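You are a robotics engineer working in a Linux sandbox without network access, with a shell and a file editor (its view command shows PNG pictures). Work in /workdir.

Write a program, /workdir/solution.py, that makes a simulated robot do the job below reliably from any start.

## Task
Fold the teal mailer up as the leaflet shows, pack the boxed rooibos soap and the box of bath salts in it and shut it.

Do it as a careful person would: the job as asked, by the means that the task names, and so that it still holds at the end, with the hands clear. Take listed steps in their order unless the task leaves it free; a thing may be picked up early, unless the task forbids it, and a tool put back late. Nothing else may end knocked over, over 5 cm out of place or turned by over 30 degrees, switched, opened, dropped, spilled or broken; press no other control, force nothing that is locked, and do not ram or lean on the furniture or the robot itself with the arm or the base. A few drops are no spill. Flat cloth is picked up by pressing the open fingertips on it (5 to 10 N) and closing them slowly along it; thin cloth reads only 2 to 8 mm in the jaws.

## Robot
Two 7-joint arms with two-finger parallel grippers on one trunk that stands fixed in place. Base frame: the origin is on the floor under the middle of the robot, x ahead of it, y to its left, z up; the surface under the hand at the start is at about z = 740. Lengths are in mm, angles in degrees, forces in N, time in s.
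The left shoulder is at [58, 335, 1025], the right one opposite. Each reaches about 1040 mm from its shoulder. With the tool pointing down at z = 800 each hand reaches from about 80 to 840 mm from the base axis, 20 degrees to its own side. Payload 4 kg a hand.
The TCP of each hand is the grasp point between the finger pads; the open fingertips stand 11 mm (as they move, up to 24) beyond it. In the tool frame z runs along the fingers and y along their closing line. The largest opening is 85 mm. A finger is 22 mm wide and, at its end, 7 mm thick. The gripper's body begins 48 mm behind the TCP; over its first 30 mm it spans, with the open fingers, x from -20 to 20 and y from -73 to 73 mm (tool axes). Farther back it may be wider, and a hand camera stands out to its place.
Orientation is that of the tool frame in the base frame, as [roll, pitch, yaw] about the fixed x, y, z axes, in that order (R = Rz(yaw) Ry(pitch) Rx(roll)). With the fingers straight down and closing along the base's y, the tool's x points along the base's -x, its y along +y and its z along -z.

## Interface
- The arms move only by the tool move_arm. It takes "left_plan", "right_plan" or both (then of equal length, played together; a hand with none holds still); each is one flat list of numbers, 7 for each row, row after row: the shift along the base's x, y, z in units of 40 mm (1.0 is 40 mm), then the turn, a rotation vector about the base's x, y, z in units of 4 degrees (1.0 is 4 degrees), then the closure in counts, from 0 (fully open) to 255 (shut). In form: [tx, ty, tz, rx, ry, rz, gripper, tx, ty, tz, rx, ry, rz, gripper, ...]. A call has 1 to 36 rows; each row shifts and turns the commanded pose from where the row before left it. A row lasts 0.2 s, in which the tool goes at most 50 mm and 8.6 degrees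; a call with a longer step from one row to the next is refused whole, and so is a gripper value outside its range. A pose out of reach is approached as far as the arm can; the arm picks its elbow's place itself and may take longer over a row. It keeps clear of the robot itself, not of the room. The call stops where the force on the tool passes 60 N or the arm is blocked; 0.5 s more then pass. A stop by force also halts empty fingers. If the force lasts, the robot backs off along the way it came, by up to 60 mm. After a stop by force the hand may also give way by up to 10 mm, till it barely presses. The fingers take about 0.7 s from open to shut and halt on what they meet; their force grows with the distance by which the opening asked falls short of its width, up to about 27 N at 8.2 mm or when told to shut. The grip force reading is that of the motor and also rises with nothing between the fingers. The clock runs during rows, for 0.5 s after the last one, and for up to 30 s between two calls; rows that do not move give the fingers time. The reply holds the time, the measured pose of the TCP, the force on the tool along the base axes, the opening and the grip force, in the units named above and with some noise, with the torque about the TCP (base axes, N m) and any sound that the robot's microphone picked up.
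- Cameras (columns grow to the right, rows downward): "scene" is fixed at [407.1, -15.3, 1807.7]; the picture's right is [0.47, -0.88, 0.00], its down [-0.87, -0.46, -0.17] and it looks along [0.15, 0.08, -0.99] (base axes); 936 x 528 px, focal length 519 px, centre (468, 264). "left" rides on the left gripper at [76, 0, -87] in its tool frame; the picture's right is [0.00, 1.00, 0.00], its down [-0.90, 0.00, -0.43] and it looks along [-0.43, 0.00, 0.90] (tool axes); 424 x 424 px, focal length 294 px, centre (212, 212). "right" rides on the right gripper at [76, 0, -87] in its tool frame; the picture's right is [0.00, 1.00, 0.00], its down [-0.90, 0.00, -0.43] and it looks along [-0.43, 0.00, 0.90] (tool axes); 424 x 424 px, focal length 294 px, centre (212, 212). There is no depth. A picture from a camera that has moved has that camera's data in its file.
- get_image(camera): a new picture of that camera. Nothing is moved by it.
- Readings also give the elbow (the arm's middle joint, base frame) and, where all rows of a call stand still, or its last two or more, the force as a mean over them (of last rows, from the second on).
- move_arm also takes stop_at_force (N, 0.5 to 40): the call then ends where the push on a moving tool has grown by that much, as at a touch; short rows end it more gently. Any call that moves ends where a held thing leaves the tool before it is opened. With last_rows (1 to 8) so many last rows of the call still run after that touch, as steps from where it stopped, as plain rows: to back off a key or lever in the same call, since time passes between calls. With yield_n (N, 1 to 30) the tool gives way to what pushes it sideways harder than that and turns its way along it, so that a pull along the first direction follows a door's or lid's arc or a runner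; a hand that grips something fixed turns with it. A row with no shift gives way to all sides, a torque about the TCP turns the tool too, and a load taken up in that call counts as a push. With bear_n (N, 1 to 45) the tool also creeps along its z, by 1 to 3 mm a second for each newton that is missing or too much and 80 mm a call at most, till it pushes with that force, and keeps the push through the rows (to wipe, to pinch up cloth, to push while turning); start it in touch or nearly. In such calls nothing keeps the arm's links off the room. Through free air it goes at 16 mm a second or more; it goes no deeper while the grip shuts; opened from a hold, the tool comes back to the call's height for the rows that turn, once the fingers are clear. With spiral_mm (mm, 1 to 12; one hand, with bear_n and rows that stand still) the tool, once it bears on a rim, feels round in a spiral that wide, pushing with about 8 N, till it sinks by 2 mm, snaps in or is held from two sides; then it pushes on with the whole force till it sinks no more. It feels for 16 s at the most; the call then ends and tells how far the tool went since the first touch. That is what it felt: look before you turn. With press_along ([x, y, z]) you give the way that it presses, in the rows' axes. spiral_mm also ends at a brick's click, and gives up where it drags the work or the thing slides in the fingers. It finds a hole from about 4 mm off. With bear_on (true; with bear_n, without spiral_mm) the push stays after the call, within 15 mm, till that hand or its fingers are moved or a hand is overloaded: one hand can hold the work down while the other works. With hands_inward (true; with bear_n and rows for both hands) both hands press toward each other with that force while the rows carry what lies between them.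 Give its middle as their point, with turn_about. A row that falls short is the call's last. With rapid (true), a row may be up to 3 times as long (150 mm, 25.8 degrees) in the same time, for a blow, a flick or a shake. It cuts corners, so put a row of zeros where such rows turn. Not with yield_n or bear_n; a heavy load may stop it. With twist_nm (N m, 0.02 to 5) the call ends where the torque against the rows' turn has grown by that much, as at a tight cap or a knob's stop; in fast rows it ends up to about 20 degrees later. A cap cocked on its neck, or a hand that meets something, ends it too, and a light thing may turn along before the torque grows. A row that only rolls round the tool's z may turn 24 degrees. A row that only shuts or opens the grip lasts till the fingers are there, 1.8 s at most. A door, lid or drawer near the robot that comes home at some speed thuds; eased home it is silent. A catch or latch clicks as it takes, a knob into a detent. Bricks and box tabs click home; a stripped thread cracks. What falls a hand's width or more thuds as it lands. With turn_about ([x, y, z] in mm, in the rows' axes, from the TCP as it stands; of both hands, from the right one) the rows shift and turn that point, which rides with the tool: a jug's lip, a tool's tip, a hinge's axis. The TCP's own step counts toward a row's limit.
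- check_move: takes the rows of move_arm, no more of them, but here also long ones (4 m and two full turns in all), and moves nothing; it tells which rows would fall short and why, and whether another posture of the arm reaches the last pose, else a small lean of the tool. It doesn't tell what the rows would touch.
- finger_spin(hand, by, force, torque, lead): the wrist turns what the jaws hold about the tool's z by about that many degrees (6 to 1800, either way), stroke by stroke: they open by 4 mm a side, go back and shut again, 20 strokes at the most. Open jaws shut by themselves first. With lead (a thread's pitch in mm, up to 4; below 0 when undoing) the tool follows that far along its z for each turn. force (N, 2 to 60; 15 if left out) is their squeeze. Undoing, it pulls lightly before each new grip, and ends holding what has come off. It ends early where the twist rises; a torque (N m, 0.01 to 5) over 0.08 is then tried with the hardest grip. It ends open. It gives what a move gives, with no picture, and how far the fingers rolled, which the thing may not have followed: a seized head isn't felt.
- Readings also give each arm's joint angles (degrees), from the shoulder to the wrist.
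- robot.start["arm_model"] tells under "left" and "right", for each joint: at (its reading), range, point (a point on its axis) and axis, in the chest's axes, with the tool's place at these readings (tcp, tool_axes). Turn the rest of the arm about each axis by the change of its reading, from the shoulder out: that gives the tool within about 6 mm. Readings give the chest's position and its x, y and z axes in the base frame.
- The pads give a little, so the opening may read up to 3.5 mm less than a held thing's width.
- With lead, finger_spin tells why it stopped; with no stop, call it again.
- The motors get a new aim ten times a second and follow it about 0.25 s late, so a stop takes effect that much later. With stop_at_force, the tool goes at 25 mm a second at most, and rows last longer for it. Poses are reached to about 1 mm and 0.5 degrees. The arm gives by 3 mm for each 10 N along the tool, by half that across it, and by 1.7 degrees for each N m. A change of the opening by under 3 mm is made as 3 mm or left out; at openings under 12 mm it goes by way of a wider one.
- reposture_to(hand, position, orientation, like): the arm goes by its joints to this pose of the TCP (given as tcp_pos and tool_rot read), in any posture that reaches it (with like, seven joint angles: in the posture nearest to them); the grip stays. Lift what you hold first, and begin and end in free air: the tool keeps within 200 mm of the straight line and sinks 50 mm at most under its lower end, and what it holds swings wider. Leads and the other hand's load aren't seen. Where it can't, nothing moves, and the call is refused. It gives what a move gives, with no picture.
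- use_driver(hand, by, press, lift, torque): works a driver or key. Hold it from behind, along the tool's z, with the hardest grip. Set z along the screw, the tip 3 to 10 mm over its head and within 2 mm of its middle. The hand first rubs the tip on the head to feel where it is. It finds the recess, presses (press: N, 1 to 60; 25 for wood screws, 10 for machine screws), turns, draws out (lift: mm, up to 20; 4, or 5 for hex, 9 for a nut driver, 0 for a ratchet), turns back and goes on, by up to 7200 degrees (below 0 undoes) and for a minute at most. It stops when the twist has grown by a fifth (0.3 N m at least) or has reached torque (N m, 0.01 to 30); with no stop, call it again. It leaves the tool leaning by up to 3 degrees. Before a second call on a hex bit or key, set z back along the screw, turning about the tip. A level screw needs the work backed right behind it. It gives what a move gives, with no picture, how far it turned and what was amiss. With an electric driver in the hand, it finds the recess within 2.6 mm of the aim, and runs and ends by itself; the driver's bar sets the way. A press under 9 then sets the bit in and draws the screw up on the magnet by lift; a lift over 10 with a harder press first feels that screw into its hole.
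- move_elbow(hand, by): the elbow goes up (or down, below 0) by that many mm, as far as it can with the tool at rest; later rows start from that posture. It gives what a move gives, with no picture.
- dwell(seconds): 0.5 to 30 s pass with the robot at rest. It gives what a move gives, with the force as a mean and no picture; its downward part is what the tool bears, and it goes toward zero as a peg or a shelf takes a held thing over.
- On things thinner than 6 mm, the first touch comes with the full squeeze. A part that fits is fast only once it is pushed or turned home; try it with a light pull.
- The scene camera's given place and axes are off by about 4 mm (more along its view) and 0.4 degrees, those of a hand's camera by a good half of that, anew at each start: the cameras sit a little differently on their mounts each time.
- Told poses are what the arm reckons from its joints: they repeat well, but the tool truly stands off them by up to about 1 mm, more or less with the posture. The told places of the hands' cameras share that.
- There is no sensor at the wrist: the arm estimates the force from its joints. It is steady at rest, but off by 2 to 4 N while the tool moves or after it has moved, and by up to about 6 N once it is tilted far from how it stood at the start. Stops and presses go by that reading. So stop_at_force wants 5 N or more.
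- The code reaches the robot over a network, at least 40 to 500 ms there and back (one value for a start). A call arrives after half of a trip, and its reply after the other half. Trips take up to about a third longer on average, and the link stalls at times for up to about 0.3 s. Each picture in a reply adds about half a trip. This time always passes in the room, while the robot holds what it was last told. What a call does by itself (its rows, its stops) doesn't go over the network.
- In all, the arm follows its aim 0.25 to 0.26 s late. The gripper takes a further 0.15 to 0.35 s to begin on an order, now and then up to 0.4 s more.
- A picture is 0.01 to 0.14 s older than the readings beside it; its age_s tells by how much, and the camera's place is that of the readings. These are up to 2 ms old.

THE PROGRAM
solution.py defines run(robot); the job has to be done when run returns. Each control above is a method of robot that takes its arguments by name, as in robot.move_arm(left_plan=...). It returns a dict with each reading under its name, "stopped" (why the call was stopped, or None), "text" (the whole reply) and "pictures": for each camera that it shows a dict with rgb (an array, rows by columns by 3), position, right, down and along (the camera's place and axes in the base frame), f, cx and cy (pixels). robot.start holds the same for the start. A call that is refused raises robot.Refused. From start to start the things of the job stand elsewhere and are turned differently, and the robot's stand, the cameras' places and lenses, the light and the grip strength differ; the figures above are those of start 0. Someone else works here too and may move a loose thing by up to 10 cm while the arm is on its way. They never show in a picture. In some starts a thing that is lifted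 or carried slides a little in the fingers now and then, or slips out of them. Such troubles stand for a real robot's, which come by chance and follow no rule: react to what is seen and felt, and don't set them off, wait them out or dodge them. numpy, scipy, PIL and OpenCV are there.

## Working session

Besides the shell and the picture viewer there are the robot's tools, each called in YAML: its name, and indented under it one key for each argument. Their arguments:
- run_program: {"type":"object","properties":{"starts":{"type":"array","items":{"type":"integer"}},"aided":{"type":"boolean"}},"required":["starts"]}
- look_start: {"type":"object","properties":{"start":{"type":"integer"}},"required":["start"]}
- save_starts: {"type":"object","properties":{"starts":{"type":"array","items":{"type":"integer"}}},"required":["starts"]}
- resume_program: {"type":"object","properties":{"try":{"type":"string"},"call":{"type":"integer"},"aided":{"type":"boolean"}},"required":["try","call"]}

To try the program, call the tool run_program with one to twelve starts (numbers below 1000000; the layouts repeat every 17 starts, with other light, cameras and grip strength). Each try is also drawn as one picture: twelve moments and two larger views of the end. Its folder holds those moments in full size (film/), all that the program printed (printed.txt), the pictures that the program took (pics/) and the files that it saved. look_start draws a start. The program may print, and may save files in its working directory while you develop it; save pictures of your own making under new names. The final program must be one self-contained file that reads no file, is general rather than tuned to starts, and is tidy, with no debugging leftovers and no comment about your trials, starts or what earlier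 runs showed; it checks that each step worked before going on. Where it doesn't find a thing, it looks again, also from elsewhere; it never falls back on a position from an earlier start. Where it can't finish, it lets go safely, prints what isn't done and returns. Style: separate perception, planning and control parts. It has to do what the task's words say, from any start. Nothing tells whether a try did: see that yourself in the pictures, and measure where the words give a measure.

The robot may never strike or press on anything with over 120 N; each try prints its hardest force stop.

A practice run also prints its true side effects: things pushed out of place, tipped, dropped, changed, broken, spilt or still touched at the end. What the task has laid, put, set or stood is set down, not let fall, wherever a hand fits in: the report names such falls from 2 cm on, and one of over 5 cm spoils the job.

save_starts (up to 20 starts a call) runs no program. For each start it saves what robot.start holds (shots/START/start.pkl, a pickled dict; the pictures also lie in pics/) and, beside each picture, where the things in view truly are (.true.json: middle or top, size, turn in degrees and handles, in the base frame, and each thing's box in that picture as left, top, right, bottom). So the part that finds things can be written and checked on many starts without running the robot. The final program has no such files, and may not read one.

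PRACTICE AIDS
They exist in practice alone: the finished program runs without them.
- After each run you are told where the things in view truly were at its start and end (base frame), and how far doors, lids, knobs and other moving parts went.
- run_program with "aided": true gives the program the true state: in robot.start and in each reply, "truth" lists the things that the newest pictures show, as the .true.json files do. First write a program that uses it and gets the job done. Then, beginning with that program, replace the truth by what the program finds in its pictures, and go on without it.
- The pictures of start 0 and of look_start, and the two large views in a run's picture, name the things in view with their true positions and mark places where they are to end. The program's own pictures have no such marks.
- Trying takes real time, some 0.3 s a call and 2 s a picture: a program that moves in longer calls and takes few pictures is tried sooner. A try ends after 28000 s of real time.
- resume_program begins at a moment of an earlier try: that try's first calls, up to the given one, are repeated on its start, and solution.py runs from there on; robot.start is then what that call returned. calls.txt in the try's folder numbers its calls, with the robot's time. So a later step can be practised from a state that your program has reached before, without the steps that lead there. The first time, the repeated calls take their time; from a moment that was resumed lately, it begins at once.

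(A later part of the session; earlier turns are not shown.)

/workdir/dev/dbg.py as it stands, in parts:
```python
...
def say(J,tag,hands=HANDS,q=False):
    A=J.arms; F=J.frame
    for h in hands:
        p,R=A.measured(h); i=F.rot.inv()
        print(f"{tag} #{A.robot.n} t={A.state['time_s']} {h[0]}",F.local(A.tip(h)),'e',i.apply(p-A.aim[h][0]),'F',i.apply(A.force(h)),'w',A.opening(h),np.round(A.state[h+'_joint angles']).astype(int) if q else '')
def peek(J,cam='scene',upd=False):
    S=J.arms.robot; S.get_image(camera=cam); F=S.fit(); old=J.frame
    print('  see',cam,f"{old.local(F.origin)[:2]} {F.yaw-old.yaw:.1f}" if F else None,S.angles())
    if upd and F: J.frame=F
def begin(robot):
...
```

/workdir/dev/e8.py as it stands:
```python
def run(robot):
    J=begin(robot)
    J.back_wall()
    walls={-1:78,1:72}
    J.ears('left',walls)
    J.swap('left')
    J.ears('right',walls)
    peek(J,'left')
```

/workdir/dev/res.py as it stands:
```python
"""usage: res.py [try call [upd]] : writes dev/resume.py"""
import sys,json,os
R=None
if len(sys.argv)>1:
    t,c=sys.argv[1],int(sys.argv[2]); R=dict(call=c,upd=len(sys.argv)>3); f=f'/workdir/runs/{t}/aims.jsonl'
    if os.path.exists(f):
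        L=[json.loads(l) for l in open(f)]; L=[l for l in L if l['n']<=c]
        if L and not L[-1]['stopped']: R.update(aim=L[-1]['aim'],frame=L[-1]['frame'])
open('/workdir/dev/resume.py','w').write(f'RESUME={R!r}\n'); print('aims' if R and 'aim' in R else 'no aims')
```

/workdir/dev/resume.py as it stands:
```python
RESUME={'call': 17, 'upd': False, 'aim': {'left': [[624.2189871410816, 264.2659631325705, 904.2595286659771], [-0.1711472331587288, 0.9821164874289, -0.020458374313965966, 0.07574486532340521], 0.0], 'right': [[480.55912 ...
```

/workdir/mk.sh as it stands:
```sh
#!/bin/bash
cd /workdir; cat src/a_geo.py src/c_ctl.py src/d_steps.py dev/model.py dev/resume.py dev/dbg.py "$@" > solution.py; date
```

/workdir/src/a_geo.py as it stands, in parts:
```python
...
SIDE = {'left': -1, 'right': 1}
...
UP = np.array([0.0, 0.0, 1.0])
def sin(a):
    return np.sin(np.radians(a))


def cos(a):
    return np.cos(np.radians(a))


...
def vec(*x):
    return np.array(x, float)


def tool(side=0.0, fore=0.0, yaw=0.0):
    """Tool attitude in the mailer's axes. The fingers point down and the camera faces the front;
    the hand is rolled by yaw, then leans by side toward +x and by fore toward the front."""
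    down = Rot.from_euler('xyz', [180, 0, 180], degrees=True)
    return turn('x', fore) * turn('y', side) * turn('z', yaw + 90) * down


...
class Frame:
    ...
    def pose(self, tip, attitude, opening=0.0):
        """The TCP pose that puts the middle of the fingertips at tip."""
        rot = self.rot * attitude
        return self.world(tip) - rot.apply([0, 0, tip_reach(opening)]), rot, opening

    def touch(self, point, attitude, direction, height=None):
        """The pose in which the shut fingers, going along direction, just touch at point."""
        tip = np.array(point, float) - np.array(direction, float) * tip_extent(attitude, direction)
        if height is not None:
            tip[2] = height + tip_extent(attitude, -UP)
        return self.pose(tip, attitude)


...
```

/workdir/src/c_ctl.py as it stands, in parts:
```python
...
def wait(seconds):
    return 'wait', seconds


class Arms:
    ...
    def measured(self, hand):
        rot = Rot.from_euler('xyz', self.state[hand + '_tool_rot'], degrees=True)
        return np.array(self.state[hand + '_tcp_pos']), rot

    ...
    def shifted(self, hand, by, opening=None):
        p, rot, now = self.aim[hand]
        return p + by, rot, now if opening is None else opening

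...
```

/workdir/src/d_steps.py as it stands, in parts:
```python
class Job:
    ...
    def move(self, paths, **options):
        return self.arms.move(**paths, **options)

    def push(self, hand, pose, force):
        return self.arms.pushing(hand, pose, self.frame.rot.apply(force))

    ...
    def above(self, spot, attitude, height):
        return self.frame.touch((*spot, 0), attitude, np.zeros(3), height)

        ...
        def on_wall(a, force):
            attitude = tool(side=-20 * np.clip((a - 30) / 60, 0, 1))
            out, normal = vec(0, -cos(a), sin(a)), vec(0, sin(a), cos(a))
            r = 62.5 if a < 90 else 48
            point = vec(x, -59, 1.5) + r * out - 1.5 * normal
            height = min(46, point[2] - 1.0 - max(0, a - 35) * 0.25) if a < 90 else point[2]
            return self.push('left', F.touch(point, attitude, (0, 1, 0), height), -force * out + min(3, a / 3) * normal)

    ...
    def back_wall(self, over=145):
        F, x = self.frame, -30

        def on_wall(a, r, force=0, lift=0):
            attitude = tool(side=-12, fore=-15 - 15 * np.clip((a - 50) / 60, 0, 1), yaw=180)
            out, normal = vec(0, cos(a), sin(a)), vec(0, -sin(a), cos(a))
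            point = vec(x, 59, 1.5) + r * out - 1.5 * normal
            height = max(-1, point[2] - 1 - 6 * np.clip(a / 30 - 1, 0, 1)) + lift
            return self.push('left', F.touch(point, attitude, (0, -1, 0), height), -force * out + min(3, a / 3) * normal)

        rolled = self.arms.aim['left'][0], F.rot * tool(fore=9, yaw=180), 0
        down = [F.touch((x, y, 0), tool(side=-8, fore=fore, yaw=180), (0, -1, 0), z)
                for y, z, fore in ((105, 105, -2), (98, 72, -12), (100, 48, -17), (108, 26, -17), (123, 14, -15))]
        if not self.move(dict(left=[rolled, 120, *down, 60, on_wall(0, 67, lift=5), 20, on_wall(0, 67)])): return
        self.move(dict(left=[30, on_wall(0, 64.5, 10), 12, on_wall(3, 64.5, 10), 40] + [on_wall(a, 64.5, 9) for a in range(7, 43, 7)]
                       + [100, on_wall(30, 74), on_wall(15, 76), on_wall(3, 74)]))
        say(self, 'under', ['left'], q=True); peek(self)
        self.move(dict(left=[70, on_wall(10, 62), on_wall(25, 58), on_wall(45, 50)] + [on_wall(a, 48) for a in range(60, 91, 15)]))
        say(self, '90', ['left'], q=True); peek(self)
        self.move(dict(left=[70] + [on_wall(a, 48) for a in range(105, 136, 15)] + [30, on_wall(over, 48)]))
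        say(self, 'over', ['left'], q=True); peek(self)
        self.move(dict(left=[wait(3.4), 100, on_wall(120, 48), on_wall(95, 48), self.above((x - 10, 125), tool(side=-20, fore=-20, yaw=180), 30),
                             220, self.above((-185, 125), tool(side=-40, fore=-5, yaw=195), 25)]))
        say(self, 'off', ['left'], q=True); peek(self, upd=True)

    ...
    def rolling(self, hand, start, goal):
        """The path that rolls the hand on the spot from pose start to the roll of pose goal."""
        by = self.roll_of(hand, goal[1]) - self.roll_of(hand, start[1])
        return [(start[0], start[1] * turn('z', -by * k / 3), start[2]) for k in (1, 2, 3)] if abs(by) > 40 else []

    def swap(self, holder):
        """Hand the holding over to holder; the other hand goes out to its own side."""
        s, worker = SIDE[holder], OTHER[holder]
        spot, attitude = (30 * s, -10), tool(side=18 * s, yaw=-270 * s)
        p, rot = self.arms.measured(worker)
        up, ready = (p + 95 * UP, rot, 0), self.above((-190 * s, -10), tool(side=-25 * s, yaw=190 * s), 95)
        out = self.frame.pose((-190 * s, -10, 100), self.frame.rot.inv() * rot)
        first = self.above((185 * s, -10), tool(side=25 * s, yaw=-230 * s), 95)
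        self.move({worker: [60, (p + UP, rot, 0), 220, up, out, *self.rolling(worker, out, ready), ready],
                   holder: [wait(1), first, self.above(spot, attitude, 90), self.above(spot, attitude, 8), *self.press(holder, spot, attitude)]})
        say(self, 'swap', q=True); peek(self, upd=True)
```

resume_program:
  try: "022_start0"
  call: 17
  aided: true

```text
start 0: the program ran to its end; ended at 109 s after 28 calls; force stops 0; side effects: gift mailer is still touched; picture: runs/023_start0/film.png
truly, at the start (base frame, mm): teal mailer middle [577.0, 259.0, 741.0], turned -113.0 degrees; boxed rooibos soap middle [573.0, -173.0, 757.0], turned -58.0 degrees; teal mailer inside top [581.0, 257.0, 743.0], turned -113.0 degrees; box of bath salts middle [652.0, -125.0, 757.0], turned -58.0 degrees; teal mailer front wall middle [494.0, 295.0, 741.0], turned to 0.0 degrees (shut 90.0, open 0.0); toiletries board middle [612.0, -149.0, 744.0], turned -58.0 degrees; teal mailer left front ear middle [544.0, 405.0, 741.0], turned to -0.0 degrees (shut 90.0, open 0.0); teal mailer right front ear middle [447.0, 183.0, 741.0], turned to -0.0 degrees (shut 90.0, open 0.0); teal mailer left outer wall middle [629.0, 378.0, 741.0], turned to -0.0 degrees (shut 90.0, open 0.0); teal mailer right outer wall middle [525.0, 139.0, 741.0], turned to -0.0 degrees (shut 90.0, open 0.0); teal mailer back wall middle [660.0, 222.0, 741.0], turned to -0.0 degrees (shut 90.0, open 0.0); teal mailer left wall top middle [643.0, 410.0, 741.0], turned to 0.0 degrees (shut 90.0, open 0.0); teal mailer right wall top middle [512.0, 107.0, 741.0], turned to 0.0 degrees (shut 90.0, open 0.0); teal mailer left back ear middle [707.0, 334.0, 741.0],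 turned to 0.0 degrees (shut 90.0, open 0.0); teal mailer right back ear middle [611.0, 112.0, 741.0], turned to 0.0 degrees (shut 90.0, open 0.0); teal mailer left inner wall middle [657.0, 441.0, 741.0], turned to 0.0 degrees (shut 90.0, open 0.0)
truly, at the end (base frame, mm): teal mailer middle [514.0, 244.0, 741.0], turned -95.0 degrees; boxed rooibos soap middle [573.0, -173.0, 757.0], turned -58.0 degrees; teal mailer inside top [518.0, 244.0, 743.0], turned -95.0 degrees; box of bath salts middle [652.0, -125.0, 757.0], turned -58.0 degrees; teal mailer right inner wall middle [496.0, 46.0, 742.0], turned to -0.0 degrees (shut 90.0, open 0.0); teal mailer right wall top middle [499.0, 80.0, 742.0], turned to 0.2 degrees (shut 90.0, open 0.0); teal mailer front wall middle [445.0, 250.0, 771.0], turned to 71.9 degrees (shut 90.0, open 0.0); teal mailer left front ear middle [479.0, 345.0, 778.0], turned to 84.0 degrees (shut 90.0, open 0.0); teal mailer left back ear middle [569.0, 339.0, 780.0], turned to 81.5 degrees (shut 90.0, open 0.0); teal mailer right outer wall middle [502.0, 115.0, 742.0], turned to 0.0 degrees (shut 90.0, open 0.0); teal mailer back wall middle [585.0, 238.0, 770.0], turned to 66.0 degrees (shut 90.0, open 0.0); teal mailer left outer wall middle [525.0, 374.0, 741.0], turned to 0.0 degrees (shut 90.0, open 0.0); teal mailer right front ear middle [462.0, 151.0, 778.0], turned to 84.3 degrees (shut 90.0, open 0.0); teal mailer right back ear middle [552.0, 142.0, 780.0], turned to 82.9 degrees (shut 90.0, open 0.0); teal mailer left wall top middle [528.0, 409.0, 742.0], turned to -0.0 degrees (shut 90.0, open 0.0); teal mailer lid middle [622.0, 235.0, 851.0], turned to -0.8 degrees (shut 90.0, open 0.0)
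truly, parts that move: teal mailer front wall turns from 90 (shut) to 0 (open) degrees: 0 at the start, 0 to 77.6 on the way, 71.9 at the end; teal mailer left front ear turns from 90 (shut) to 0 (open) degrees: -0 at the start, -0.9 to 147.9 on the way, 84 at the end; teal mailer right front ear turns from 90 (shut) to 0 (open) degrees: -0 at the start, -0.9 to 148.4 on the way, 84.3 at the end; teal mailer left outer wall turns from 90 (shut) to 0 (open) degrees: -0 at the start, -0 to -0 on the way, 0 at the end; teal mailer right outer wall turns from 90 (shut) to 0 (open) degrees: -0 at the start, -0 to -0 on the way, 0 at the end; teal mailer back wall turns from 90 (shut) to 0 (open) degrees: -0 at the start, -0 to 134.5 on the way, 66 at the end; teal mailer left wall top turns from 90 (shut) to 0 (open) degrees: 0 at the start, 0 to 0 on the way, -0 at the end; teal mailer right wall top turns from 90 (shut) to 0 (open) degrees: 0 at the start, 0 to 0.2 on the way, 0.2 at the end
under #19 t=54.1 l [-30.2 143.5   7.6] e [-0.3 -0.6 -0.2] F [ 0.5 -1.7  2.1] w 0.0 [  9  71  30  41 -37  91  16]
  see scene [-0.1 -0.6] 0.2 bw=18 fw=78 lid=73
90 #21 t=56.8 l [-30.   72.9  59. ] e [-0.1  3.4 11.2] F [-0.2  3.7 14.9] w 0.0 [ 10  65  30  48 -33  98  16]
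  see scene [-0.1 -0.6] 0.1 bw=86 fw=78 lid=47
over #23 t=58.7 l [-29.7  31.7  34. ] e [0.4 2.  5.7] F [-0.9  0.2  9. ] w 0.0 [ 12  66  31  55 -32  97  18]
  see scene [-0.2 -0.6] 0.2 bw=134 fw=78 lid=-28
off #25 t=65.1 l [-186.1  124.3   33.4] e [-1.1 -0.8  1.5] F [ 0.6 -4.   0.6] w 0.0 [-20  75  21  35 -50 100  23]
  see scene [-0.2 -0.6] 0.2 bw=72 fw=78
ear #27 t=68.8 l [-66.9  35.2  27.1] e [ 0.4 -1.6  0.7] F [-1.6 -4.1  1.7] w 0.0 [-14  62  18  80 -56  83  38]
  see scene [-0. -0.] 0.0 bw=69 fw=78 lbe=146
  see scene [-0. -0.] 0.0 bw=67 fw=78 lbe=82
ear #31 t=78.7 l [-67.8 -35.   24.2] e [-0.5 -0.7  0.2] F [-1.9 -1.1  1. ] w 0.0 [-17  58  18  94 -54  79  48]
  see scene [-0. -0.] 0.0 bw=67 fw=72 lbe=82 lfe=148
  see scene [0. 0.] 0.0 bw=67 fw=72 lbe=82 lfe=84
swap #35 t=89.0 l [-29.9 -10.2   5.2] e [ 0.8  2.7 16.5] F [ 1.5 -4.3 34.6] w 0.0 [ 20  49  41 106 -60  57 -28]
swap #35 t=89.0 r [190.5 -10.7  99.3] e [ 0.5 -0.5  0.5] F [-2.3 -0.5 -0.3] w 0.0 [ 30  38   0  96 -35  37 -18]
  see scene [0.3 0. ] 0.0 bw=67 fw=72 lbe=82 lfe=84
ear #37 t=93.8 r [67.8 37.  26.4] e [ 0.4  0.3 -0.1] F [-2.3 -3.6  1.5] w 0.0 [ 10  64 -32  89 -66  18  12]
  see scene [0. 0.] 0.0 bw=66 fw=72 lbe=82 lfe=84 rbe=146
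  see scene [-0. -0.] 0.0 bw=66 fw=72 lbe=82 lfe=84 rbe=83
ear #41 t=104.1 r [ 66.9 -34.3  24.2] e [-0.4  0.1  0.1] F [-2.6 -1.   2.1] w 0.0 [ -2  76 -62 101 -68 -12  29]
  see scene [-0.   0.1] -0.0 bw=66 fw=73 lbe=82 lfe=84 rbe=83 rfe=148
  see scene [-0.   0.1] -0.0 bw=66 fw=72 lbe=82 lfe=84 rbe=83 rfe=84
  see left [-0.   0.1] -0.0 bw=66 fw=72 lbe=82 lfe=84 rbe=83 rfe=84
```

```bash
cd /workdir && ls runs/023_start0/pics | tail -4 && python3 - <<'E'
from PIL import Image
import glob
W=Image.new('RGB',(1400,700))
W.paste(Image.open(sorted(glob.glob('runs/023_start0/pics/*scene.png'))[-1]).convert('RGB').crop((270,110,500,340)).resize((700,700),Image.LANCZOS),(0,0))
W.paste(Image.open(sorted(glob.glob('runs/023_start0/pics/*left.png'))[-1]).convert('RGB').resize((700,700),Image.LANCZOS),(700,0))
W.save('tmp/m.png')
E
```

```text
059_scene.json
059_scene.png
060_left.json
060_left.png
```

View /workdir/tmp/m.png

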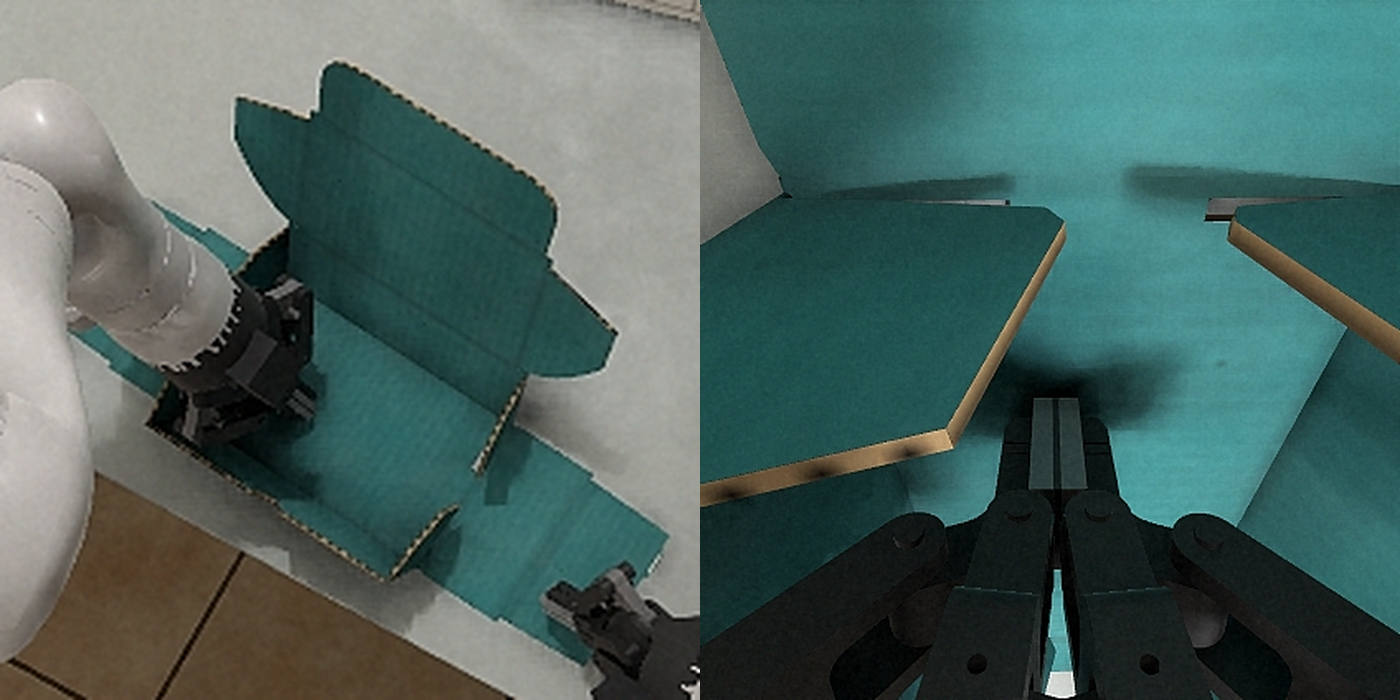

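```bash
cd /workdir && python3 - <<'E'
s=open('src/d_steps.py').read()
s=s.replace("height = max(-1, point[2] - 1 - 6 * np.clip(a / 30 - 1, 0, 1)) + lift","height = max(-1, point[2] - (1 if force else 7)) + lift")
s=s.replace("[70, on_wall(10, 62), on_wall(25, 58), on_wall(45, 50)]","[70, on_wall(12, 60), on_wall(28, 53), on_wall(45, 48)]")
s=s.replace("spot, attitude = (30 * s, -10), tool","spot, attitude = (30 * s, -4), tool")
s+='''
    def crease_side(self, hand):
        F, s, y = self.frame, SIDE[hand], -3

        def on_inner(a, force=0, r=64.5, lift=0):
            attitude = tool(side=s * (5 + 20 * np.clip(a / 60 - 1, 0, 1)), yaw=-270 * s)
            out, normal = vec(s * cos(a), 0, sin(a)), vec(-s * sin(a), 0, cos(a))
            point = vec(165 * s, y, 1.5 + 5 * np.clip(a / 90, 0, 1)) + r * out - 1.5 * normal
            height = max(-1, point[2] - (1 if force else 9)) + lift
            return self.push(hand, F.touch(point, attitude, (-s, 0, 0), height), -force * out + min(1, a / 3) * normal)

        start = on_inner(0, r=74, lift=40)
        self.move({hand: [start, on_inner(0, r=74, lift=8), 20, on_inner(0, r=74), 30, on_inner(0, 10)]})
        say(self, 'push', [hand], q=True)
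        self.move({hand: [12, on_inner(3, 10), 40] + [on_inner(a, 10 - a / 8) for a in range(7, 36, 7)]})
        say(self, '35', [hand]); peek(self)
        self.move({hand: [70, on_inner(48, r=58), on_inner(60, r=52)]})
        say(self, '60', [hand]); peek(self)
        self.move({hand: [70] + [on_inner(a, r=48) for a in range(75, 106, 15)]})
        say(self, '105', [hand]); peek(self)
        self.move({hand: [70] + [on_inner(a, r=48) for a in range(120, 151, 15)]})
        say(self, '150', [hand]); peek(self)
        self.move({hand: [wait(1), 120, on_inner(125, r=48), on_inner(95, r=48), on_inner(60, r=48)]})
        say(self, 'back', [hand]); peek(self)

    def raise_side(self, hand):
        F, s, y = self.frame, SIDE[hand], -3
        attitude = tool(side=s * 15, yaw=-270 * s)

        def on_outer(a, r, force=0, lift=0):
            out, normal = vec(s * cos(a), 0, sin(a)), vec(-s * sin(a), 0, cos(a))
            point = vec(98.2 * s, y, 1.5) + r * out - 1.5 * normal
            height = max(-1, point[2] - (1 if force else 7)) + lift
            return self.push(hand, F.touch(point, attitude, (-s, 0, 0), height), -force * out + min(3, a / 3) * normal)

        self.move({hand: [on_outer(0, 82, lift=8), 20, on_outer(0, 78), 30, on_outer(0, 68, 10)]})
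        say(self, 'push', [hand], q=True); peek(self)
        self.move({hand: [12, on_outer(3, 68, 10), 40] + [on_outer(a, 68, 9) for a in range(7, 43, 7)]})
        say(self, '42', [hand]); peek(self)
        self.move({hand: [100, on_outer(30, 78), on_outer(15, 80), on_outer(3, 78)]})
        say(self, 'under', [hand]); peek(self)
        self.move({hand: [70, on_outer(12, 60), on_outer(28, 53), on_outer(45, 48), on_outer(60, 48)]})
        say(self, '60', [hand]); peek(self)
        self.move({hand: [70, on_outer(75, 48), on_outer(90, 48)]})
        say(self, '90', [hand]); peek(self)
        self.move({hand: [wait(2), 100, on_outer(60, 50), on_outer(40, 75)]})
        say(self, 'off', [hand]); peek(self)
'''
open('src/d_steps.py','w').write(s)
open('dev/e8.py','w').write('''def run(robot):
    J=begin(robot)
    J.move(dict(right=[J.above((215,-25),tool(side=30,yaw=-235),40)]))
    J.crease_side('right')
    J.raise_side('right')
''')
E
tail -3 runs/023_start0/calls.txt; python3 dev/res.py 023_start0 44 upd; ./mk.sh dev/e8.py
```

```text
43 108.6 s move_arm
44 108.8 s get_image
45 109.0 s get_image
aims
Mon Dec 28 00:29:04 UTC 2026
```

resume_program:
  try: "023_start0"
  call: 44
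  aided: true

```text
start 0: the program ran to its end; ended at 138 s after 24 calls; force stops 0; side effects: gift mailer is still touched; picture: runs/024_start0/film.png
truly, at the start (base frame, mm): teal mailer middle [577.0, 259.0, 741.0], turned -113.0 degrees; boxed rooibos soap middle [573.0, -173.0, 757.0], turned -58.0 degrees; teal mailer inside top [581.0, 257.0, 743.0], turned -113.0 degrees; box of bath salts middle [652.0, -125.0, 757.0], turned -58.0 degrees; teal mailer front wall middle [494.0, 295.0, 741.0], turned to 0.0 degrees (shut 90.0, open 0.0); toiletries board middle [612.0, -149.0, 744.0], turned -58.0 degrees; teal mailer left front ear middle [544.0, 405.0, 741.0], turned to -0.0 degrees (shut 90.0, open 0.0); teal mailer right front ear middle [447.0, 183.0, 741.0], turned to -0.0 degrees (shut 90.0, open 0.0); teal mailer left outer wall middle [629.0, 378.0, 741.0], turned to -0.0 degrees (shut 90.0, open 0.0); teal mailer right outer wall middle [525.0, 139.0, 741.0], turned to -0.0 degrees (shut 90.0, open 0.0); teal mailer back wall middle [660.0, 222.0, 741.0], turned to -0.0 degrees (shut 90.0, open 0.0); teal mailer left wall top middle [643.0, 410.0, 741.0], turned to 0.0 degrees (shut 90.0, open 0.0); teal mailer right wall top middle [512.0, 107.0, 741.0], turned to 0.0 degrees (shut 90.0, open 0.0); teal mailer left back ear middle [707.0, 334.0, 741.0], turned to 0.0 degrees (shut 90.0, open 0.0); teal mailer right back ear middle [611.0, 112.0, 741.0], turned to 0.0 degrees (shut 90.0, open 0.0); teal mailer left inner wall middle [657.0, 441.0, 741.0], turned to 0.0 degrees (shut 90.0, open 0.0)
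truly, at the end (base frame, mm): teal mailer middle [515.0, 248.0, 741.0], turned -94.0 degrees; boxed rooibos soap middle [573.0, -173.0, 757.0], turned -58.0 degrees; teal mailer inside top [519.0, 248.0, 743.0], turned -94.0 degrees; box of bath salts middle [652.0, -125.0, 757.0], turned -58.0 degrees; teal mailer right wall top middle [504.0, 104.0, 789.0], turned to 4.3 degrees (shut 90.0, open 0.0); teal mailer right inner wall middle [505.0, 117.0, 819.0], turned to 70.1 degrees (shut 90.0, open 0.0); teal mailer front wall middle [447.0, 253.0, 771.0], turned to 71.9 degrees (shut 90.0, open 0.0); teal mailer left front ear middle [479.0, 349.0, 778.0], turned to 83.8 degrees (shut 90.0, open 0.0); teal mailer right outer wall middle [506.0, 128.0, 764.0], turned to 45.6 degrees (shut 90.0, open 0.0); teal mailer left back ear middle [570.0, 343.0, 780.0], turned to 81.3 degrees (shut 90.0, open 0.0); teal mailer back wall middle [587.0, 243.0, 770.0], turned to 65.8 degrees (shut 90.0, open 0.0); teal mailer right front ear middle [465.0, 154.0, 778.0], turned to 84.3 degrees (shut 90.0, open 0.0); teal mailer left outer wall middle [525.0, 378.0, 742.0], turned to 0.3 degrees (shut 90.0, open 0.0); teal mailer right back ear middle [555.0, 146.0, 780.0], turned to 82.9 degrees (shut 90.0, open 0.0); teal mailer left wall top middle [528.0, 412.0, 742.0], turned to -0.0 degrees (shut 90.0, open 0.0); teal mailer right lid wing middle [616.0, 130.0, 852.0], turned to 0.0 degrees (shut 90.0, open 0.0)
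truly, parts that move: teal mailer front wall turns from 90 (shut) to 0 (open) degrees: 0 at the start, 0 to 77.6 on the way, 71.9 at the end; teal mailer left front ear turns from 90 (shut) to 0 (open) degrees: -0 at the start, -0.9 to 147.9 on the way, 83.8 at the end; teal mailer right front ear turns from 90 (shut) to 0 (open) degrees: -0 at the start, -0.9 to 148.4 on the way, 84.3 at the end; teal mailer left outer wall turns from 90 (shut) to 0 (open) degrees: -0 at the start, -0 to 0.3 on the way, 0.3 at the end; teal mailer right outer wall turns from 90 (shut) to 0 (open) degrees: -0 at the start, -0.1 to 88.1 on the way, 45.6 at the end; teal mailer back wall turns from 90 (shut) to 0 (open) degrees: -0 at the start, -0 to 134.5 on the way, 65.8 at the end; teal mailer left wall top turns from 90 (shut) to 0 (open) degrees: 0 at the start, 0 to 0 on the way, -0 at the end; teal mailer right wall top turns from 90 (shut) to 0 (open) degrees: 0 at the start, 0 to 14 on the way, 4.3 at the end
push #46 t=114.1 r [239.6  -4.4   0.4] e [ 5.3  0.5 -0.6] F [ 8.3 -1.9  0.5] w 0.0 [ 58  53  38  90 -45  50 -96]
35 #47 t=116.2 r [230.4  -4.3  36.8] e [ 4.  -0.3 -1.6] F [ 6.9 -0.8  1.4] w 0.0 
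  see scene [-0.2  0. ] -0.0 bw=66 fw=72 lbe=82 lfe=84 rbe=83 rfe=84 riw=14 row=3 rwt=14
60 #49 t=117.4 r [209.6  -0.6  49.9] e [7.  2.3 8.4] F [15.4 -4.7 16.2] w 0.0 
  see scene [-3.7  1.4] 0.8 bw=66 fw=72 lbe=81 lfe=84 rbe=83 rfe=84 riw=52 rwt=3
105 #51 t=118.9 r [159.8  -0.9  56.8] e [-3.4  2.1  8.7] F [-1.5 -1.  12.9] w 0.0 
  see scene [-3.9  1.4] 0.9 bw=66 fw=72 lbe=81 lfe=84 rbe=83 rfe=84 riw=103
150 #53 t=120.4 r [133.9  -3.3  26.5] e [ 0.1 -0.2 -0.5] F [ 1.3 -1.   1.2] w 0.0 
  see scene [-3.9  1.4] 0.9 bw=66 fw=72 lbe=81 lfe=84 rbe=83 rfe=84 riw=133
back #55 t=123.1 r [200.6  -3.1  38.6] e [0.2 0.  0.5] F [-1.1  0.5 -0.6] w 0.0 
  see scene [-3.7  1.4] 0.8 bw=66 fw=72 lbe=81 lfe=84 rbe=83 rfe=84 riw=71 rwt=4
push #57 t=125.5 r [175.5  -3.8   2.5] e [ 5.9  0.4 -0.5] F [ 8.6 -2.6  3.5] w 0.0 [ 55  53  33  89 -55  47 -91]
  see scene [-3.7  1.5] 0.7 bw=66 fw=72 lbe=81 lfe=84 rbe=83 rfe=84 riw=92
42 #59 t=128.3 r [154.8  -5.4  46.3] e [ 0.1 -0.5 -0.2] F [ 0.4 -1.   0.1] w 0.0 
  see scene [-3.9  1.4] 0.7 bw=66 fw=72 lbe=81 lfe=84 rbe=83 rfe=84 riw=98 row=21
under #61 t=130.2 r [186.5  -4.1   2.3] e [-0.1 -1.2 -0.2] F [-2.2 -0.2  0.8] w 0.0 
  see scene [-3.9  1.4] 0.7 bw=66 fw=72 lbe=81 lfe=84 rbe=83 rfe=84 riw=71 row=10 rwt=4
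60 #63 t=132.5 r [132.7  -3.6  38.8] e [ 0.6 -0.5 -0.7] F [ 1.5 -1.   1.2] w 0.0 
  see scene [-3.9  1.4] 0.7 bw=66 fw=72 lbe=81 lfe=84 rbe=83 rfe=84 riw=70 row=62
90 #65 t=133.8 r [108.   -4.3  44.9] e [-0.2 -0.8 -0.9] F [ 0.9 -0.2  1.1] w 0.0 
  see scene [-3.9  1.4] 0.7 bw=66 fw=72 lbe=81 lfe=84 rbe=89 rfe=89 riw=70 row=88
off #67 t=137.4 r [165.   -2.9  46.5] e [-0.4  0.   0.1] F [-0.5 -1.3  0.7] w 0.0 
  see scene [-3.9  1.4] 0.7 bw=66 fw=72 lbe=81 lfe=84 rbe=83 rfe=84 riw=70 row=46
```

```bash
cd /workdir && python3 - <<'E'
s=open('src/d_steps.py').read()
s+='''
    def roll_side(self, hand):
        F, s, y = self.frame, SIDE[hand], -12

        def jaws(x, z, lean, opening):
            """The pose with the outer fingertip's inner edge at x and z."""
            tip = vec(s * (x - opening / 2 * cos(lean)), y, z + opening / 2 * sin(lean))
            return F.pose(tip, tool(side=s * lean, yaw=-180 * s), opening)

        here = self.arms.shifted(hand, F.rot.apply([15 * s, 0, 10]))
        first = jaws(180, 50, 40, 55)
        self.move({hand: [here, *self.rolling(hand, here, first), first, 80, jaws(140, 45, 42, 55)]})
        say(self, 'near', [hand], q=True); peek(self)
        self.move({hand: [60, jaws(118, 49, 36, 50), jaws(101, 51, 27, 46)]})
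        say(self, 'up', [hand]); peek(self)
        self.move({hand: [40, jaws(100, 50, 12, 42), jaws(100, 47, 0, 39)]})
        say(self, '30', [hand]); peek(self)
        self.move({hand: [30, jaws(100, 40, 0, 32), jaws(100, 35, 0, 25)]})
        say(self, '60', [hand]); peek(self)
        self.move({hand: [20, jaws(100, 32, 0, 16), wait(0.6)]})
        say(self, '80', [hand]); peek(self)
        self.move({hand: [20, jaws(98, 32, 0, 6), wait(0.6)]})
        say(self, 'shut', [hand]); peek(self)
        self.move({hand: [10, jaws(98, 24, 0, 6), wait(0.6)]})
        say(self, 'down', [hand]); peek(self)
        self.move({hand: [jaws(108, 30, 0, 26), wait(0.6), jaws(108, 90, 0, 26), jaws(190, 90, 20, 26)]})
        say(self, 'off', [hand]); peek(self)
'''
open('src/d_steps.py','w').write(s)
open('dev/e8.py','w').write('''def run(robot):
    J=begin(robot)
    J.roll_side('right')
''')
E
tail -3 runs/024_start0/calls.txt; python3 dev/res.py 024_start0 68 upd; ./mk.sh dev/e8.py
```

```text
66 133.9 s get_image
67 137.4 s move_arm
68 137.6 s get_image
aims
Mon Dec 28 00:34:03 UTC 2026
```

resume_program:
  try: "024_start0"
  call: 68
  aided: true

```text
start 0: the program ran to its end; ended at 154 s after 16 calls; force stops 1, the hardest at 60 N; side effects: gift mailer is still touched; gift mailer right inner is still touched; picture: runs/025_start0/film.png
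truly, at the start (base frame, mm): teal mailer middle [577.0, 259.0, 741.0], turned -113.0 degrees; boxed rooibos soap middle [573.0, -173.0, 757.0], turned -58.0 degrees; teal mailer inside top [581.0, 257.0, 743.0], turned -113.0 degrees; box of bath salts middle [652.0, -125.0, 757.0], turned -58.0 degrees; teal mailer front wall middle [494.0, 295.0, 741.0], turned to 0.0 degrees (shut 90.0, open 0.0); toiletries board middle [612.0, -149.0, 744.0], turned -58.0 degrees; teal mailer left front ear middle [544.0, 405.0, 741.0], turned to -0.0 degrees (shut 90.0, open 0.0); teal mailer right front ear middle [447.0, 183.0, 741.0], turned to -0.0 degrees (shut 90.0, open 0.0); teal mailer left outer wall middle [629.0, 378.0, 741.0], turned to -0.0 degrees (shut 90.0, open 0.0); teal mailer right outer wall middle [525.0, 139.0, 741.0], turned to -0.0 degrees (shut 90.0, open 0.0); teal mailer back wall middle [660.0, 222.0, 741.0], turned to -0.0 degrees (shut 90.0, open 0.0); teal mailer left wall top middle [643.0, 410.0, 741.0], turned to 0.0 degrees (shut 90.0, open 0.0); teal mailer right wall top middle [512.0, 107.0, 741.0], turned to 0.0 degrees (shut 90.0, open 0.0); teal mailer left back ear middle [707.0, 334.0, 741.0], turned to 0.0 degrees (shut 90.0, open 0.0); teal mailer right back ear middle [611.0, 112.0, 741.0], turned to 0.0 degrees (shut 90.0, open 0.0); teal mailer left inner wall middle [657.0, 441.0, 741.0], turned to 0.0 degrees (shut 90.0, open 0.0)
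truly, at the end (base frame, mm): teal mailer middle [515.0, 247.0, 741.0], turned -94.0 degrees; boxed rooibos soap middle [573.0, -173.0, 757.0], turned -58.0 degrees; teal mailer inside top [519.0, 246.0, 743.0], turned -94.0 degrees; box of bath salts middle [652.0, -125.0, 757.0], turned -58.0 degrees; teal mailer right wall top middle [508.0, 148.0, 808.0], turned to 8.5 degrees (shut 90.0, open 0.0); teal mailer right inner wall middle [510.0, 178.0, 804.0], turned to 95.3 degrees (shut 90.0, open 0.0); teal mailer right outer wall middle [508.0, 148.0, 773.0], turned to 88.8 degrees (shut 90.0, open 0.0); teal mailer right front ear middle [465.0, 155.0, 778.0], turned to 89.1 degrees (shut 90.0, open 0.0); teal mailer front wall middle [446.0, 252.0, 771.0], turned to 71.9 degrees (shut 90.0, open 0.0); teal mailer left front ear middle [479.0, 347.0, 778.0], turned to 83.8 degrees (shut 90.0, open 0.0); teal mailer right back ear middle [556.0, 156.0, 779.0], turned to 107.3 degrees (shut 90.0, open 0.0); teal mailer left back ear middle [568.0, 342.0, 779.0], turned to 81.3 degrees (shut 90.0, open 0.0); teal mailer back wall middle [586.0, 241.0, 771.0], turned to 67.9 degrees (shut 90.0, open 0.0); teal mailer left outer wall middle [525.0, 376.0, 742.0], turned to 0.6 degrees (shut 90.0, open 0.0); teal mailer right lid wing middle [612.0, 129.0, 853.0], turned to 0.0 degrees (shut 90.0, open 0.0); teal mailer left wall top middle [527.0, 411.0, 742.0], turned to -0.1 degrees (shut 90.0, open 0.0)
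truly, parts that move: teal mailer front wall turns from 90 (shut) to 0 (open) degrees: 0 at the start, 0 to 71.9 on the way, 71.9 at the end; teal mailer left front ear turns from 90 (shut) to 0 (open) degrees: -0 at the start, -0 to 84 on the way, 83.8 at the end; teal mailer right front ear turns from 90 (shut) to 0 (open) degrees: -0 at the start, -0 to 93.8 on the way, 89.1 at the end; teal mailer left outer wall turns from 90 (shut) to 0 (open) degrees: -0 at the start, -0 to 0.6 on the way, 0.6 at the end; teal mailer right outer wall turns from 90 (shut) to 0 (open) degrees: -0 at the start, -0.1 to 91.5 on the way, 88.8 at the end; teal mailer back wall turns from 90 (shut) to 0 (open) degrees: -0 at the start, -0 to 67.9 on the way, 67.9 at the end; teal mailer left wall top turns from 90 (shut) to 0 (open) degrees: 0 at the start, -0.1 to 0 on the way, -0.1 at the end; teal mailer right wall top turns from 90 (shut) to 0 (open) degrees: 0 at the start, 0 to 14 on the way, 8.5 at the end
near #69 t=141.0 r [119.4 -12.8  62.6] e [-0.2 -0.7 -0.7] F [-1.6 -1.1 -1. ] w 55.2 [  5  56 -41  98 -13  12 -16]
  see scene [ 0.1 -0. ] -0.1 bw=66 fw=72 lbe=81 lfe=84 rbe=83 rfe=84 riw=87 row=60 rwt=6
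up #71 t=142.8 r [ 80.8 -12.7  60.8] e [ 0.2 -0.6 -0.8] F [ 0.3 -0.7 -1.1] w 46.9 
  see scene [ 0.1 -0. ] -0.1 bw=66 fw=72 lbe=81 lfe=84 rbe=88 rfe=88 riw=88 row=87 rwt=6
30 #73 t=144.4 r [ 79.  -12.7  50.2] e [-1.4 -0.7  3.2] F [ 2.  -0.9  4.4] w 39.2 
  see scene [ 0.1 -0. ] -0.1 bw=66 fw=72 lbe=81 lfe=84 rbe=93 rfe=94 riw=110 row=92 rwt=8
60 #75 t=145.9 r [ 82.2 -12.9  50.1] e [-4.9 -0.9 14.3] F [ 0.5 -2.4 14.3] w 34.8 
  see scene [ 0.1 -0. ] -0.1 bw=66 fw=72 lbe=81 lfe=84 rbe=90 rfe=90 riw=113 row=90 rwt=10
80 #77 t=147.8 r [ 82.7 -12.8  50.1] e [-8.7 -0.9 16.9] F [-4.3 -1.9 18.4] w 34.3 
  see scene [ 0.3 -0. ] -0.1 bw=66 fw=72 lbe=81 lfe=84 rbe=90 rfe=90 riw=112 row=90 rwt=10
shut #79 t=149.5 r [ 83.2 -12.6  50.2] e [-11.1  -0.7  17.2] F [-8.7 -0.3 17.2] w 34.1 
  see scene [ 0.3 -0. ] -0.1 bw=66 fw=72 lbe=81 lfe=84 rbe=90 rfe=90 riw=112 row=90 rwt=11
down #81 t=151.8 r [ 83.3 -12.5  49.9] e [-10.9  -0.7  24.9] F [-5.  -3.1 27.5] w 34.1 
  see scene [0.3 0.1] -0.0 bw=66 fw=72 lbe=81 lfe=84 rbe=90 rfe=90 riw=112 row=90 rwt=12
  TXT ['stopped in row 6 (left hand): the force on the tool passed its limit at 60 N (the readings are from after the stop); the commanded pose is now the measured one']
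off #83 t=153.8 r [83.4 -9.7 68.5] e [0. 0. 0.] F [ 2.8  0.1 17.2] w 27.9 
  see scene [ 1.3 -0.1] 0.1 bw=68 fw=72 lbe=81 lfe=84 rbe=105 rfe=89 riw=95 row=88 rwt=9
```

```bash
cd /workdir && python3 - <<'E'
s=open('src/d_steps.py').read()
s=s.replace("F, s, y = self.frame, SIDE[hand], -12\n","F, s, y = self.frame, SIDE[hand], -36\n")
i=s.index("        self.move({hand: [40, jaws(100, 50, 12, 42)")
s=s[:i]+'''        self.move({hand: [40, jaws(100, 50, 12, 42), jaws(100, 47, 0, 39)]})
        say(self, '30', [hand]); peek(self)
        self.move({hand: [30, jaws(100, 40, 0, 32), jaws(100, 35, 0, 25)]})
        say(self, '60', [hand]); peek(self)
        self.move({hand: [20, jaws(100, 32, 0, 16), wait(0.6)]})
        say(self, '80', [hand]); peek(self)
        self.move({hand: [20, jaws(95, 32, 0, 0), wait(0.6)]})
        say(self, 'shut', [hand]); peek(self)
        self.move({hand: [10, jaws(95, 20, 0, 0), wait(0.6)]})
        say(self, 'down', [hand]); peek(self)
        self.move({hand: [10, jaws(95, 10, 0, 0), wait(0.6)]})
        say(self, 'down', [hand]); peek(self)
        self.move({hand: [30, jaws(95, 32, 0, 0), jaws(110, 32, 0, 30), wait(0.6)]})
        say(self, 'off', [hand]); peek(self)

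    def clamp_ears(self, hand):
        F, s = self.frame, SIDE[hand]
        attitude = tool(yaw=-270 * s)

        def astride(a, force=0, lift=0):
            y, z = 59 + 51 * cos(a) - 42 * sin(a), 1.5 + 51 * sin(a) + 42 * cos(a)
            return self.push(hand, F.pose((99 * s, 0, z + lift), attitude, 2 * (y - 7)), -force * UP)

        p, rot = self.arms.measured(hand)
        self.move({hand: [60, (p + UP, rot, 0), 220, self.above((30 * s, -10), attitude, 90), astride(66, lift=25), 60, astride(66, lift=4), wait(0.4)]})
        self.move({hand: [20, astride(68, 3), astride(74, 4), wait(0.2), astride(80, 5), wait(0.2), astride(86, 6), wait(0.2), astride(92, 12), wait(0.4)]})
        say(self, 'clamp', [hand], q=True); peek(self)
'''
open('src/d_steps.py','w').write(s)
open('dev/e8.py','w').write('''def run(robot):
    J=begin(robot)
    J.clamp_ears('left'); peek(J,upd=True)
    J.roll_side('right')
''')
E
./mk.sh dev/e8.py
```

```text
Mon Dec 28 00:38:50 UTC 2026
```

resume_program:
  try: "024_start0"
  call: 68
  aided: true

```text
start 0: the program ran to its end; ended at 170 s after 22 calls; force stops 0; side effects: gift mailer left front ear is still touched; gift mailer left back ear is still touched; gift mailer right inner is still touched; gift mailer left dust is still touched; picture: runs/026_start0/film.png
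truly, at the start (base frame, mm): teal mailer middle [577.0, 259.0, 741.0], turned -113.0 degrees; boxed rooibos soap middle [573.0, -173.0, 757.0], turned -58.0 degrees; teal mailer inside top [581.0, 257.0, 743.0], turned -113.0 degrees; box of bath salts middle [652.0, -125.0, 757.0], turned -58.0 degrees; teal mailer front wall middle [494.0, 295.0, 741.0], turned to 0.0 degrees (shut 90.0, open 0.0); toiletries board middle [612.0, -149.0, 744.0], turned -58.0 degrees; teal mailer left front ear middle [544.0, 405.0, 741.0], turned to -0.0 degrees (shut 90.0, open 0.0); teal mailer right front ear middle [447.0, 183.0, 741.0], turned to -0.0 degrees (shut 90.0, open 0.0); teal mailer left outer wall middle [629.0, 378.0, 741.0], turned to -0.0 degrees (shut 90.0, open 0.0); teal mailer right outer wall middle [525.0, 139.0, 741.0], turned to -0.0 degrees (shut 90.0, open 0.0); teal mailer back wall middle [660.0, 222.0, 741.0], turned to -0.0 degrees (shut 90.0, open 0.0); teal mailer left wall top middle [643.0, 410.0, 741.0], turned to 0.0 degrees (shut 90.0, open 0.0); teal mailer right wall top middle [512.0, 107.0, 741.0], turned to 0.0 degrees (shut 90.0, open 0.0); teal mailer left back ear middle [707.0, 334.0, 741.0], turned to 0.0 degrees (shut 90.0, open 0.0); teal mailer right back ear middle [611.0, 112.0, 741.0], turned to 0.0 degrees (shut 90.0, open 0.0); teal mailer left inner wall middle [657.0, 441.0, 741.0], turned to 0.0 degrees (shut 90.0, open 0.0)
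truly, at the end (base frame, mm): teal mailer middle [514.0, 246.0, 741.0], turned -95.0 degrees; boxed rooibos soap middle [573.0, -173.0, 757.0], turned -58.0 degrees; teal mailer inside top [518.0, 246.0, 743.0], turned -95.0 degrees; box of bath salts middle [652.0, -125.0, 757.0], turned -58.0 degrees; teal mailer right front ear middle [474.0, 154.0, 771.0], turned to 89.5 degrees (shut 90.0, open 0.0); teal mailer right wall top middle [506.0, 149.0, 807.0], turned to 43.7 degrees (shut 90.0, open 0.0); teal mailer right inner wall middle [507.0, 164.0, 781.0], turned to 114.2 degrees (shut 90.0, open 0.0); teal mailer right outer wall middle [506.0, 147.0, 773.0], turned to 88.9 degrees (shut 90.0, open 0.0); teal mailer left front ear middle [490.0, 347.0, 771.0], turned to 81.7 degrees (shut 90.0, open 0.0); teal mailer left back ear middle [554.0, 344.0, 771.0], turned to 77.6 degrees (shut 90.0, open 0.0); teal mailer left outer wall middle [524.0, 376.0, 742.0], turned to 0.8 degrees (shut 90.0, open 0.0); teal mailer left lid wing middle [586.0, 351.0, 862.0], turned to -0.6 degrees (shut 90.0, open 0.0); teal mailer front wall middle [456.0, 251.0, 773.0], turned to 91.5 degrees (shut 90.0, open 0.0); teal mailer right lid wing middle [568.0, 131.0, 862.0], turned to -0.4 degrees (shut 90.0, open 0.0); teal mailer left inner wall middle [530.0, 444.0, 743.0], turned to -0.0 degrees (shut 90.0, open 0.0); teal mailer back wall middle [572.0, 241.0, 773.0], turned to 91.4 degrees (shut 90.0, open 0.0)
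truly, parts that move: teal mailer front wall turns from 90 (shut) to 0 (open) degrees: 0 at the start, 0 to 92.3 on the way, 91.5 at the end; teal mailer left front ear turns from 90 (shut) to 0 (open) degrees: -0 at the start, -0 to 87.5 on the way, 81.7 at the end; teal mailer right front ear turns from 90 (shut) to 0 (open) degrees: -0 at the start, -0 to 90.2 on the way, 89.5 at the end; teal mailer left outer wall turns from 90 (shut) to 0 (open) degrees: -0 at the start, -0 to 0.8 on the way, 0.8 at the end; teal mailer right outer wall turns from 90 (shut) to 0 (open) degrees: -0 at the start, -0 to 90.5 on the way, 88.9 at the end; teal mailer back wall turns from 90 (shut) to 0 (open) degrees: -0 at the start, -0 to 91.9 on the way, 91.4 at the end; teal mailer left wall top turns from 90 (shut) to 0 (open) degrees: 0 at the start, 0 to 0 on the way, -0 at the end; teal mailer right wall top turns from 90 (shut) to 0 (open) degrees: 0 at the start, 0 to 59 on the way, 43.7 at the end
clamp #70 t=148.7 l [-99.6  -1.5  47.7] e [-1.1  0.3  3. ] F [-0.  -1.3  7.7] w 16.5 [ 30  47  52 103 -45  54 -44]
  see scene [-0.2 -0.2] 0.1 bw=92 fw=92 lbe=81 lfe=84 rbe=88 rfe=88 riw=70 row=44 rwt=4
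  see scene [-0.2 -0.2] 0.1 bw=92 fw=92 lbe=81 lfe=84 rbe=88 rfe=88 riw=70 row=44 rwt=4
near #73 t=152.5 r [119.2 -36.8  62. ] e [-0.4 -0.7 -1.4] F [-1.1 -2.5  0.9] w 55.2 [  5  55 -43 102 -13   8 -17]
  see scene [-0.  0.] -0.0 bw=92 fw=92 lbe=81 lfe=84 rfe=89 riw=87 row=60 rwt=6
up #75 t=154.2 r [ 81.  -36.2  60.2] e [ 0.5 -0.  -1.3] F [-0.3 -0.1 -0.8] w 46.0 
  see scene [-0.  -0.2] -0.1 bw=92 fw=92 lbe=81 lfe=84 rfe=89 riw=90 row=87 rwt=6
30 #77 t=156.4 r [ 80.1 -36.4  46.3] e [-0.4 -0.3 -0.6] F [ 0.6 -0.2  1.8] w 38.7 
  see scene [-3.  -0.6] -0.6 bw=92 fw=92 lbe=84 lfe=88 lid=-7 rfe=90 riw=118 row=88 rwt=9
60 #79 t=157.9 r [ 86.5 -35.9  35.6] e [-0.9  0.2  0.5] F [-2.1  0.4  3.1] w 26.0 
  see scene [-2.8 -0.6] -0.7 bw=92 fw=92 lbe=84 lfe=87 lid=-7 rfe=90 riw=140 row=90 rwt=11
80 #81 t=159.8 r [ 88.4 -36.4  34.3] e [-3.5 -0.4  2.1] F [-3.9  1.3  3.5] w 20.5 
  see scene [-0.6 -1.1] -0.6 bw=92 fw=92 lbe=81 lfe=85 rfe=90 riw=137 row=90 rwt=20
shut #83 t=161.5 r [ 93.  -36.   33.3] e [-2.   0.   1.5] F [-3.4  0.3  3.9] w 17.2 
  see scene [ 2.2 -1. ] -0.4 bw=92 fw=92 lbe=78 lfe=82 lid=-7 rfe=90 riw=134 row=90 rwt=30
down #85 t=164.1 r [ 96.1 -36.   30.4] e [ 1.1  0.  10.7] F [ 5.8 -4.5 18.2] w 10.8 
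  see scene [ 2.2 -1. ] -0.4 bw=91 fw=91 lbe=78 lfe=82 lid=-7 rfe=90 riw=126 row=90 rwt=50
down #87 t=166.6 r [ 96.8 -35.   26.4] e [ 1.8  1.  16.7] F [11.4 -7.1 26.7] w 9.2 
  see scene [ 2.  -0.9] -0.3 bw=91 fw=91 lbe=78 lfe=82 lid=-7 rfe=90 riw=120 row=90 rwt=59
off #89 t=169.5 r [ 94.8 -36.4  31.4] e [-0.2 -0.3 -0.6] F [-0.  -0.9 -0.3] w 30.4 
  see scene [ 2.2 -1.2] -0.4 bw=91 fw=92 lbe=78 lfe=82 lid=-7 rfe=90 riw=114 row=89 rwt=44
```

```bash
cd /workdir && python3 - <<'E'
s=open('src/d_steps.py').read()
i=s.index("    def roll_side(self"); j=s.index("    def clamp_ears")
s=s[:i]+'''    def roll_side(self, hand):
        F, s, y = self.frame, SIDE[hand], 25

        def jaws(x, z, lean, opening, force=0):
            """The pose with the middle of the outer fingertip's inner edge at x and z."""
            attitude = tool(side=s * lean, fore=40, yaw=-180 * s)
            across = attitude.apply((0, 1, 0))
            tip = vec(s * x, y, z) - across * np.sign(across[0]) * s * opening / 2
            return self.push(hand, F.pose(tip, attitude, opening), -force * UP)

        here = self.arms.shifted(hand, F.rot.apply([15 * s, 0, 10]))
        first = jaws(182, 56, 45, 55)
        self.move({hand: [here, *self.rolling(hand, here, first), first, 80, jaws(140, 53, 45, 55), 60, jaws(118, 57, 40, 50), jaws(101, 57, 30, 47)]})
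        say(self, 'up', [hand], q=True); peek(self)
        self.move({hand: [40, jaws(100, 55, 14, 42), jaws(100, 52, 0, 39), 30, jaws(100, 44, 0, 32), jaws(100, 39, 0, 25)]})
        say(self, '60', [hand], q=True); peek(self)
        self.move({hand: [20, jaws(100, 36, 0, 16), jaws(95, 35, 0, 0), wait(0.8)]})
        say(self, 'shut', [hand]); peek(self)
        for force in (15, 30, 42):
            self.move({hand: [15, jaws(95, 24, 0, 0, force), wait(0.4)]})
            say(self, 'down', [hand]); peek(self)
        self.move({hand: [15, self.arms.shifted(hand, F.rot.apply([0, 0, 6]), 25), wait(0.8)]})
        say(self, 'open', [hand]); peek(self)
        self.move({hand: [40, jaws(107, 40, 0, 25), wait(0.6)]})
        say(self, 'off', [hand]); peek(self)

'''+s[j:]
open('src/d_steps.py','w').write(s)
open('dev/e8.py','w').write('''def run(robot):
    J=begin(robot)
    J.roll_side('right')
''')
E
python3 dev/res.py 026_start0 72 upd; ./mk.sh dev/e8.py
```

```text
aims
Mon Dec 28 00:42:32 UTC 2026
```

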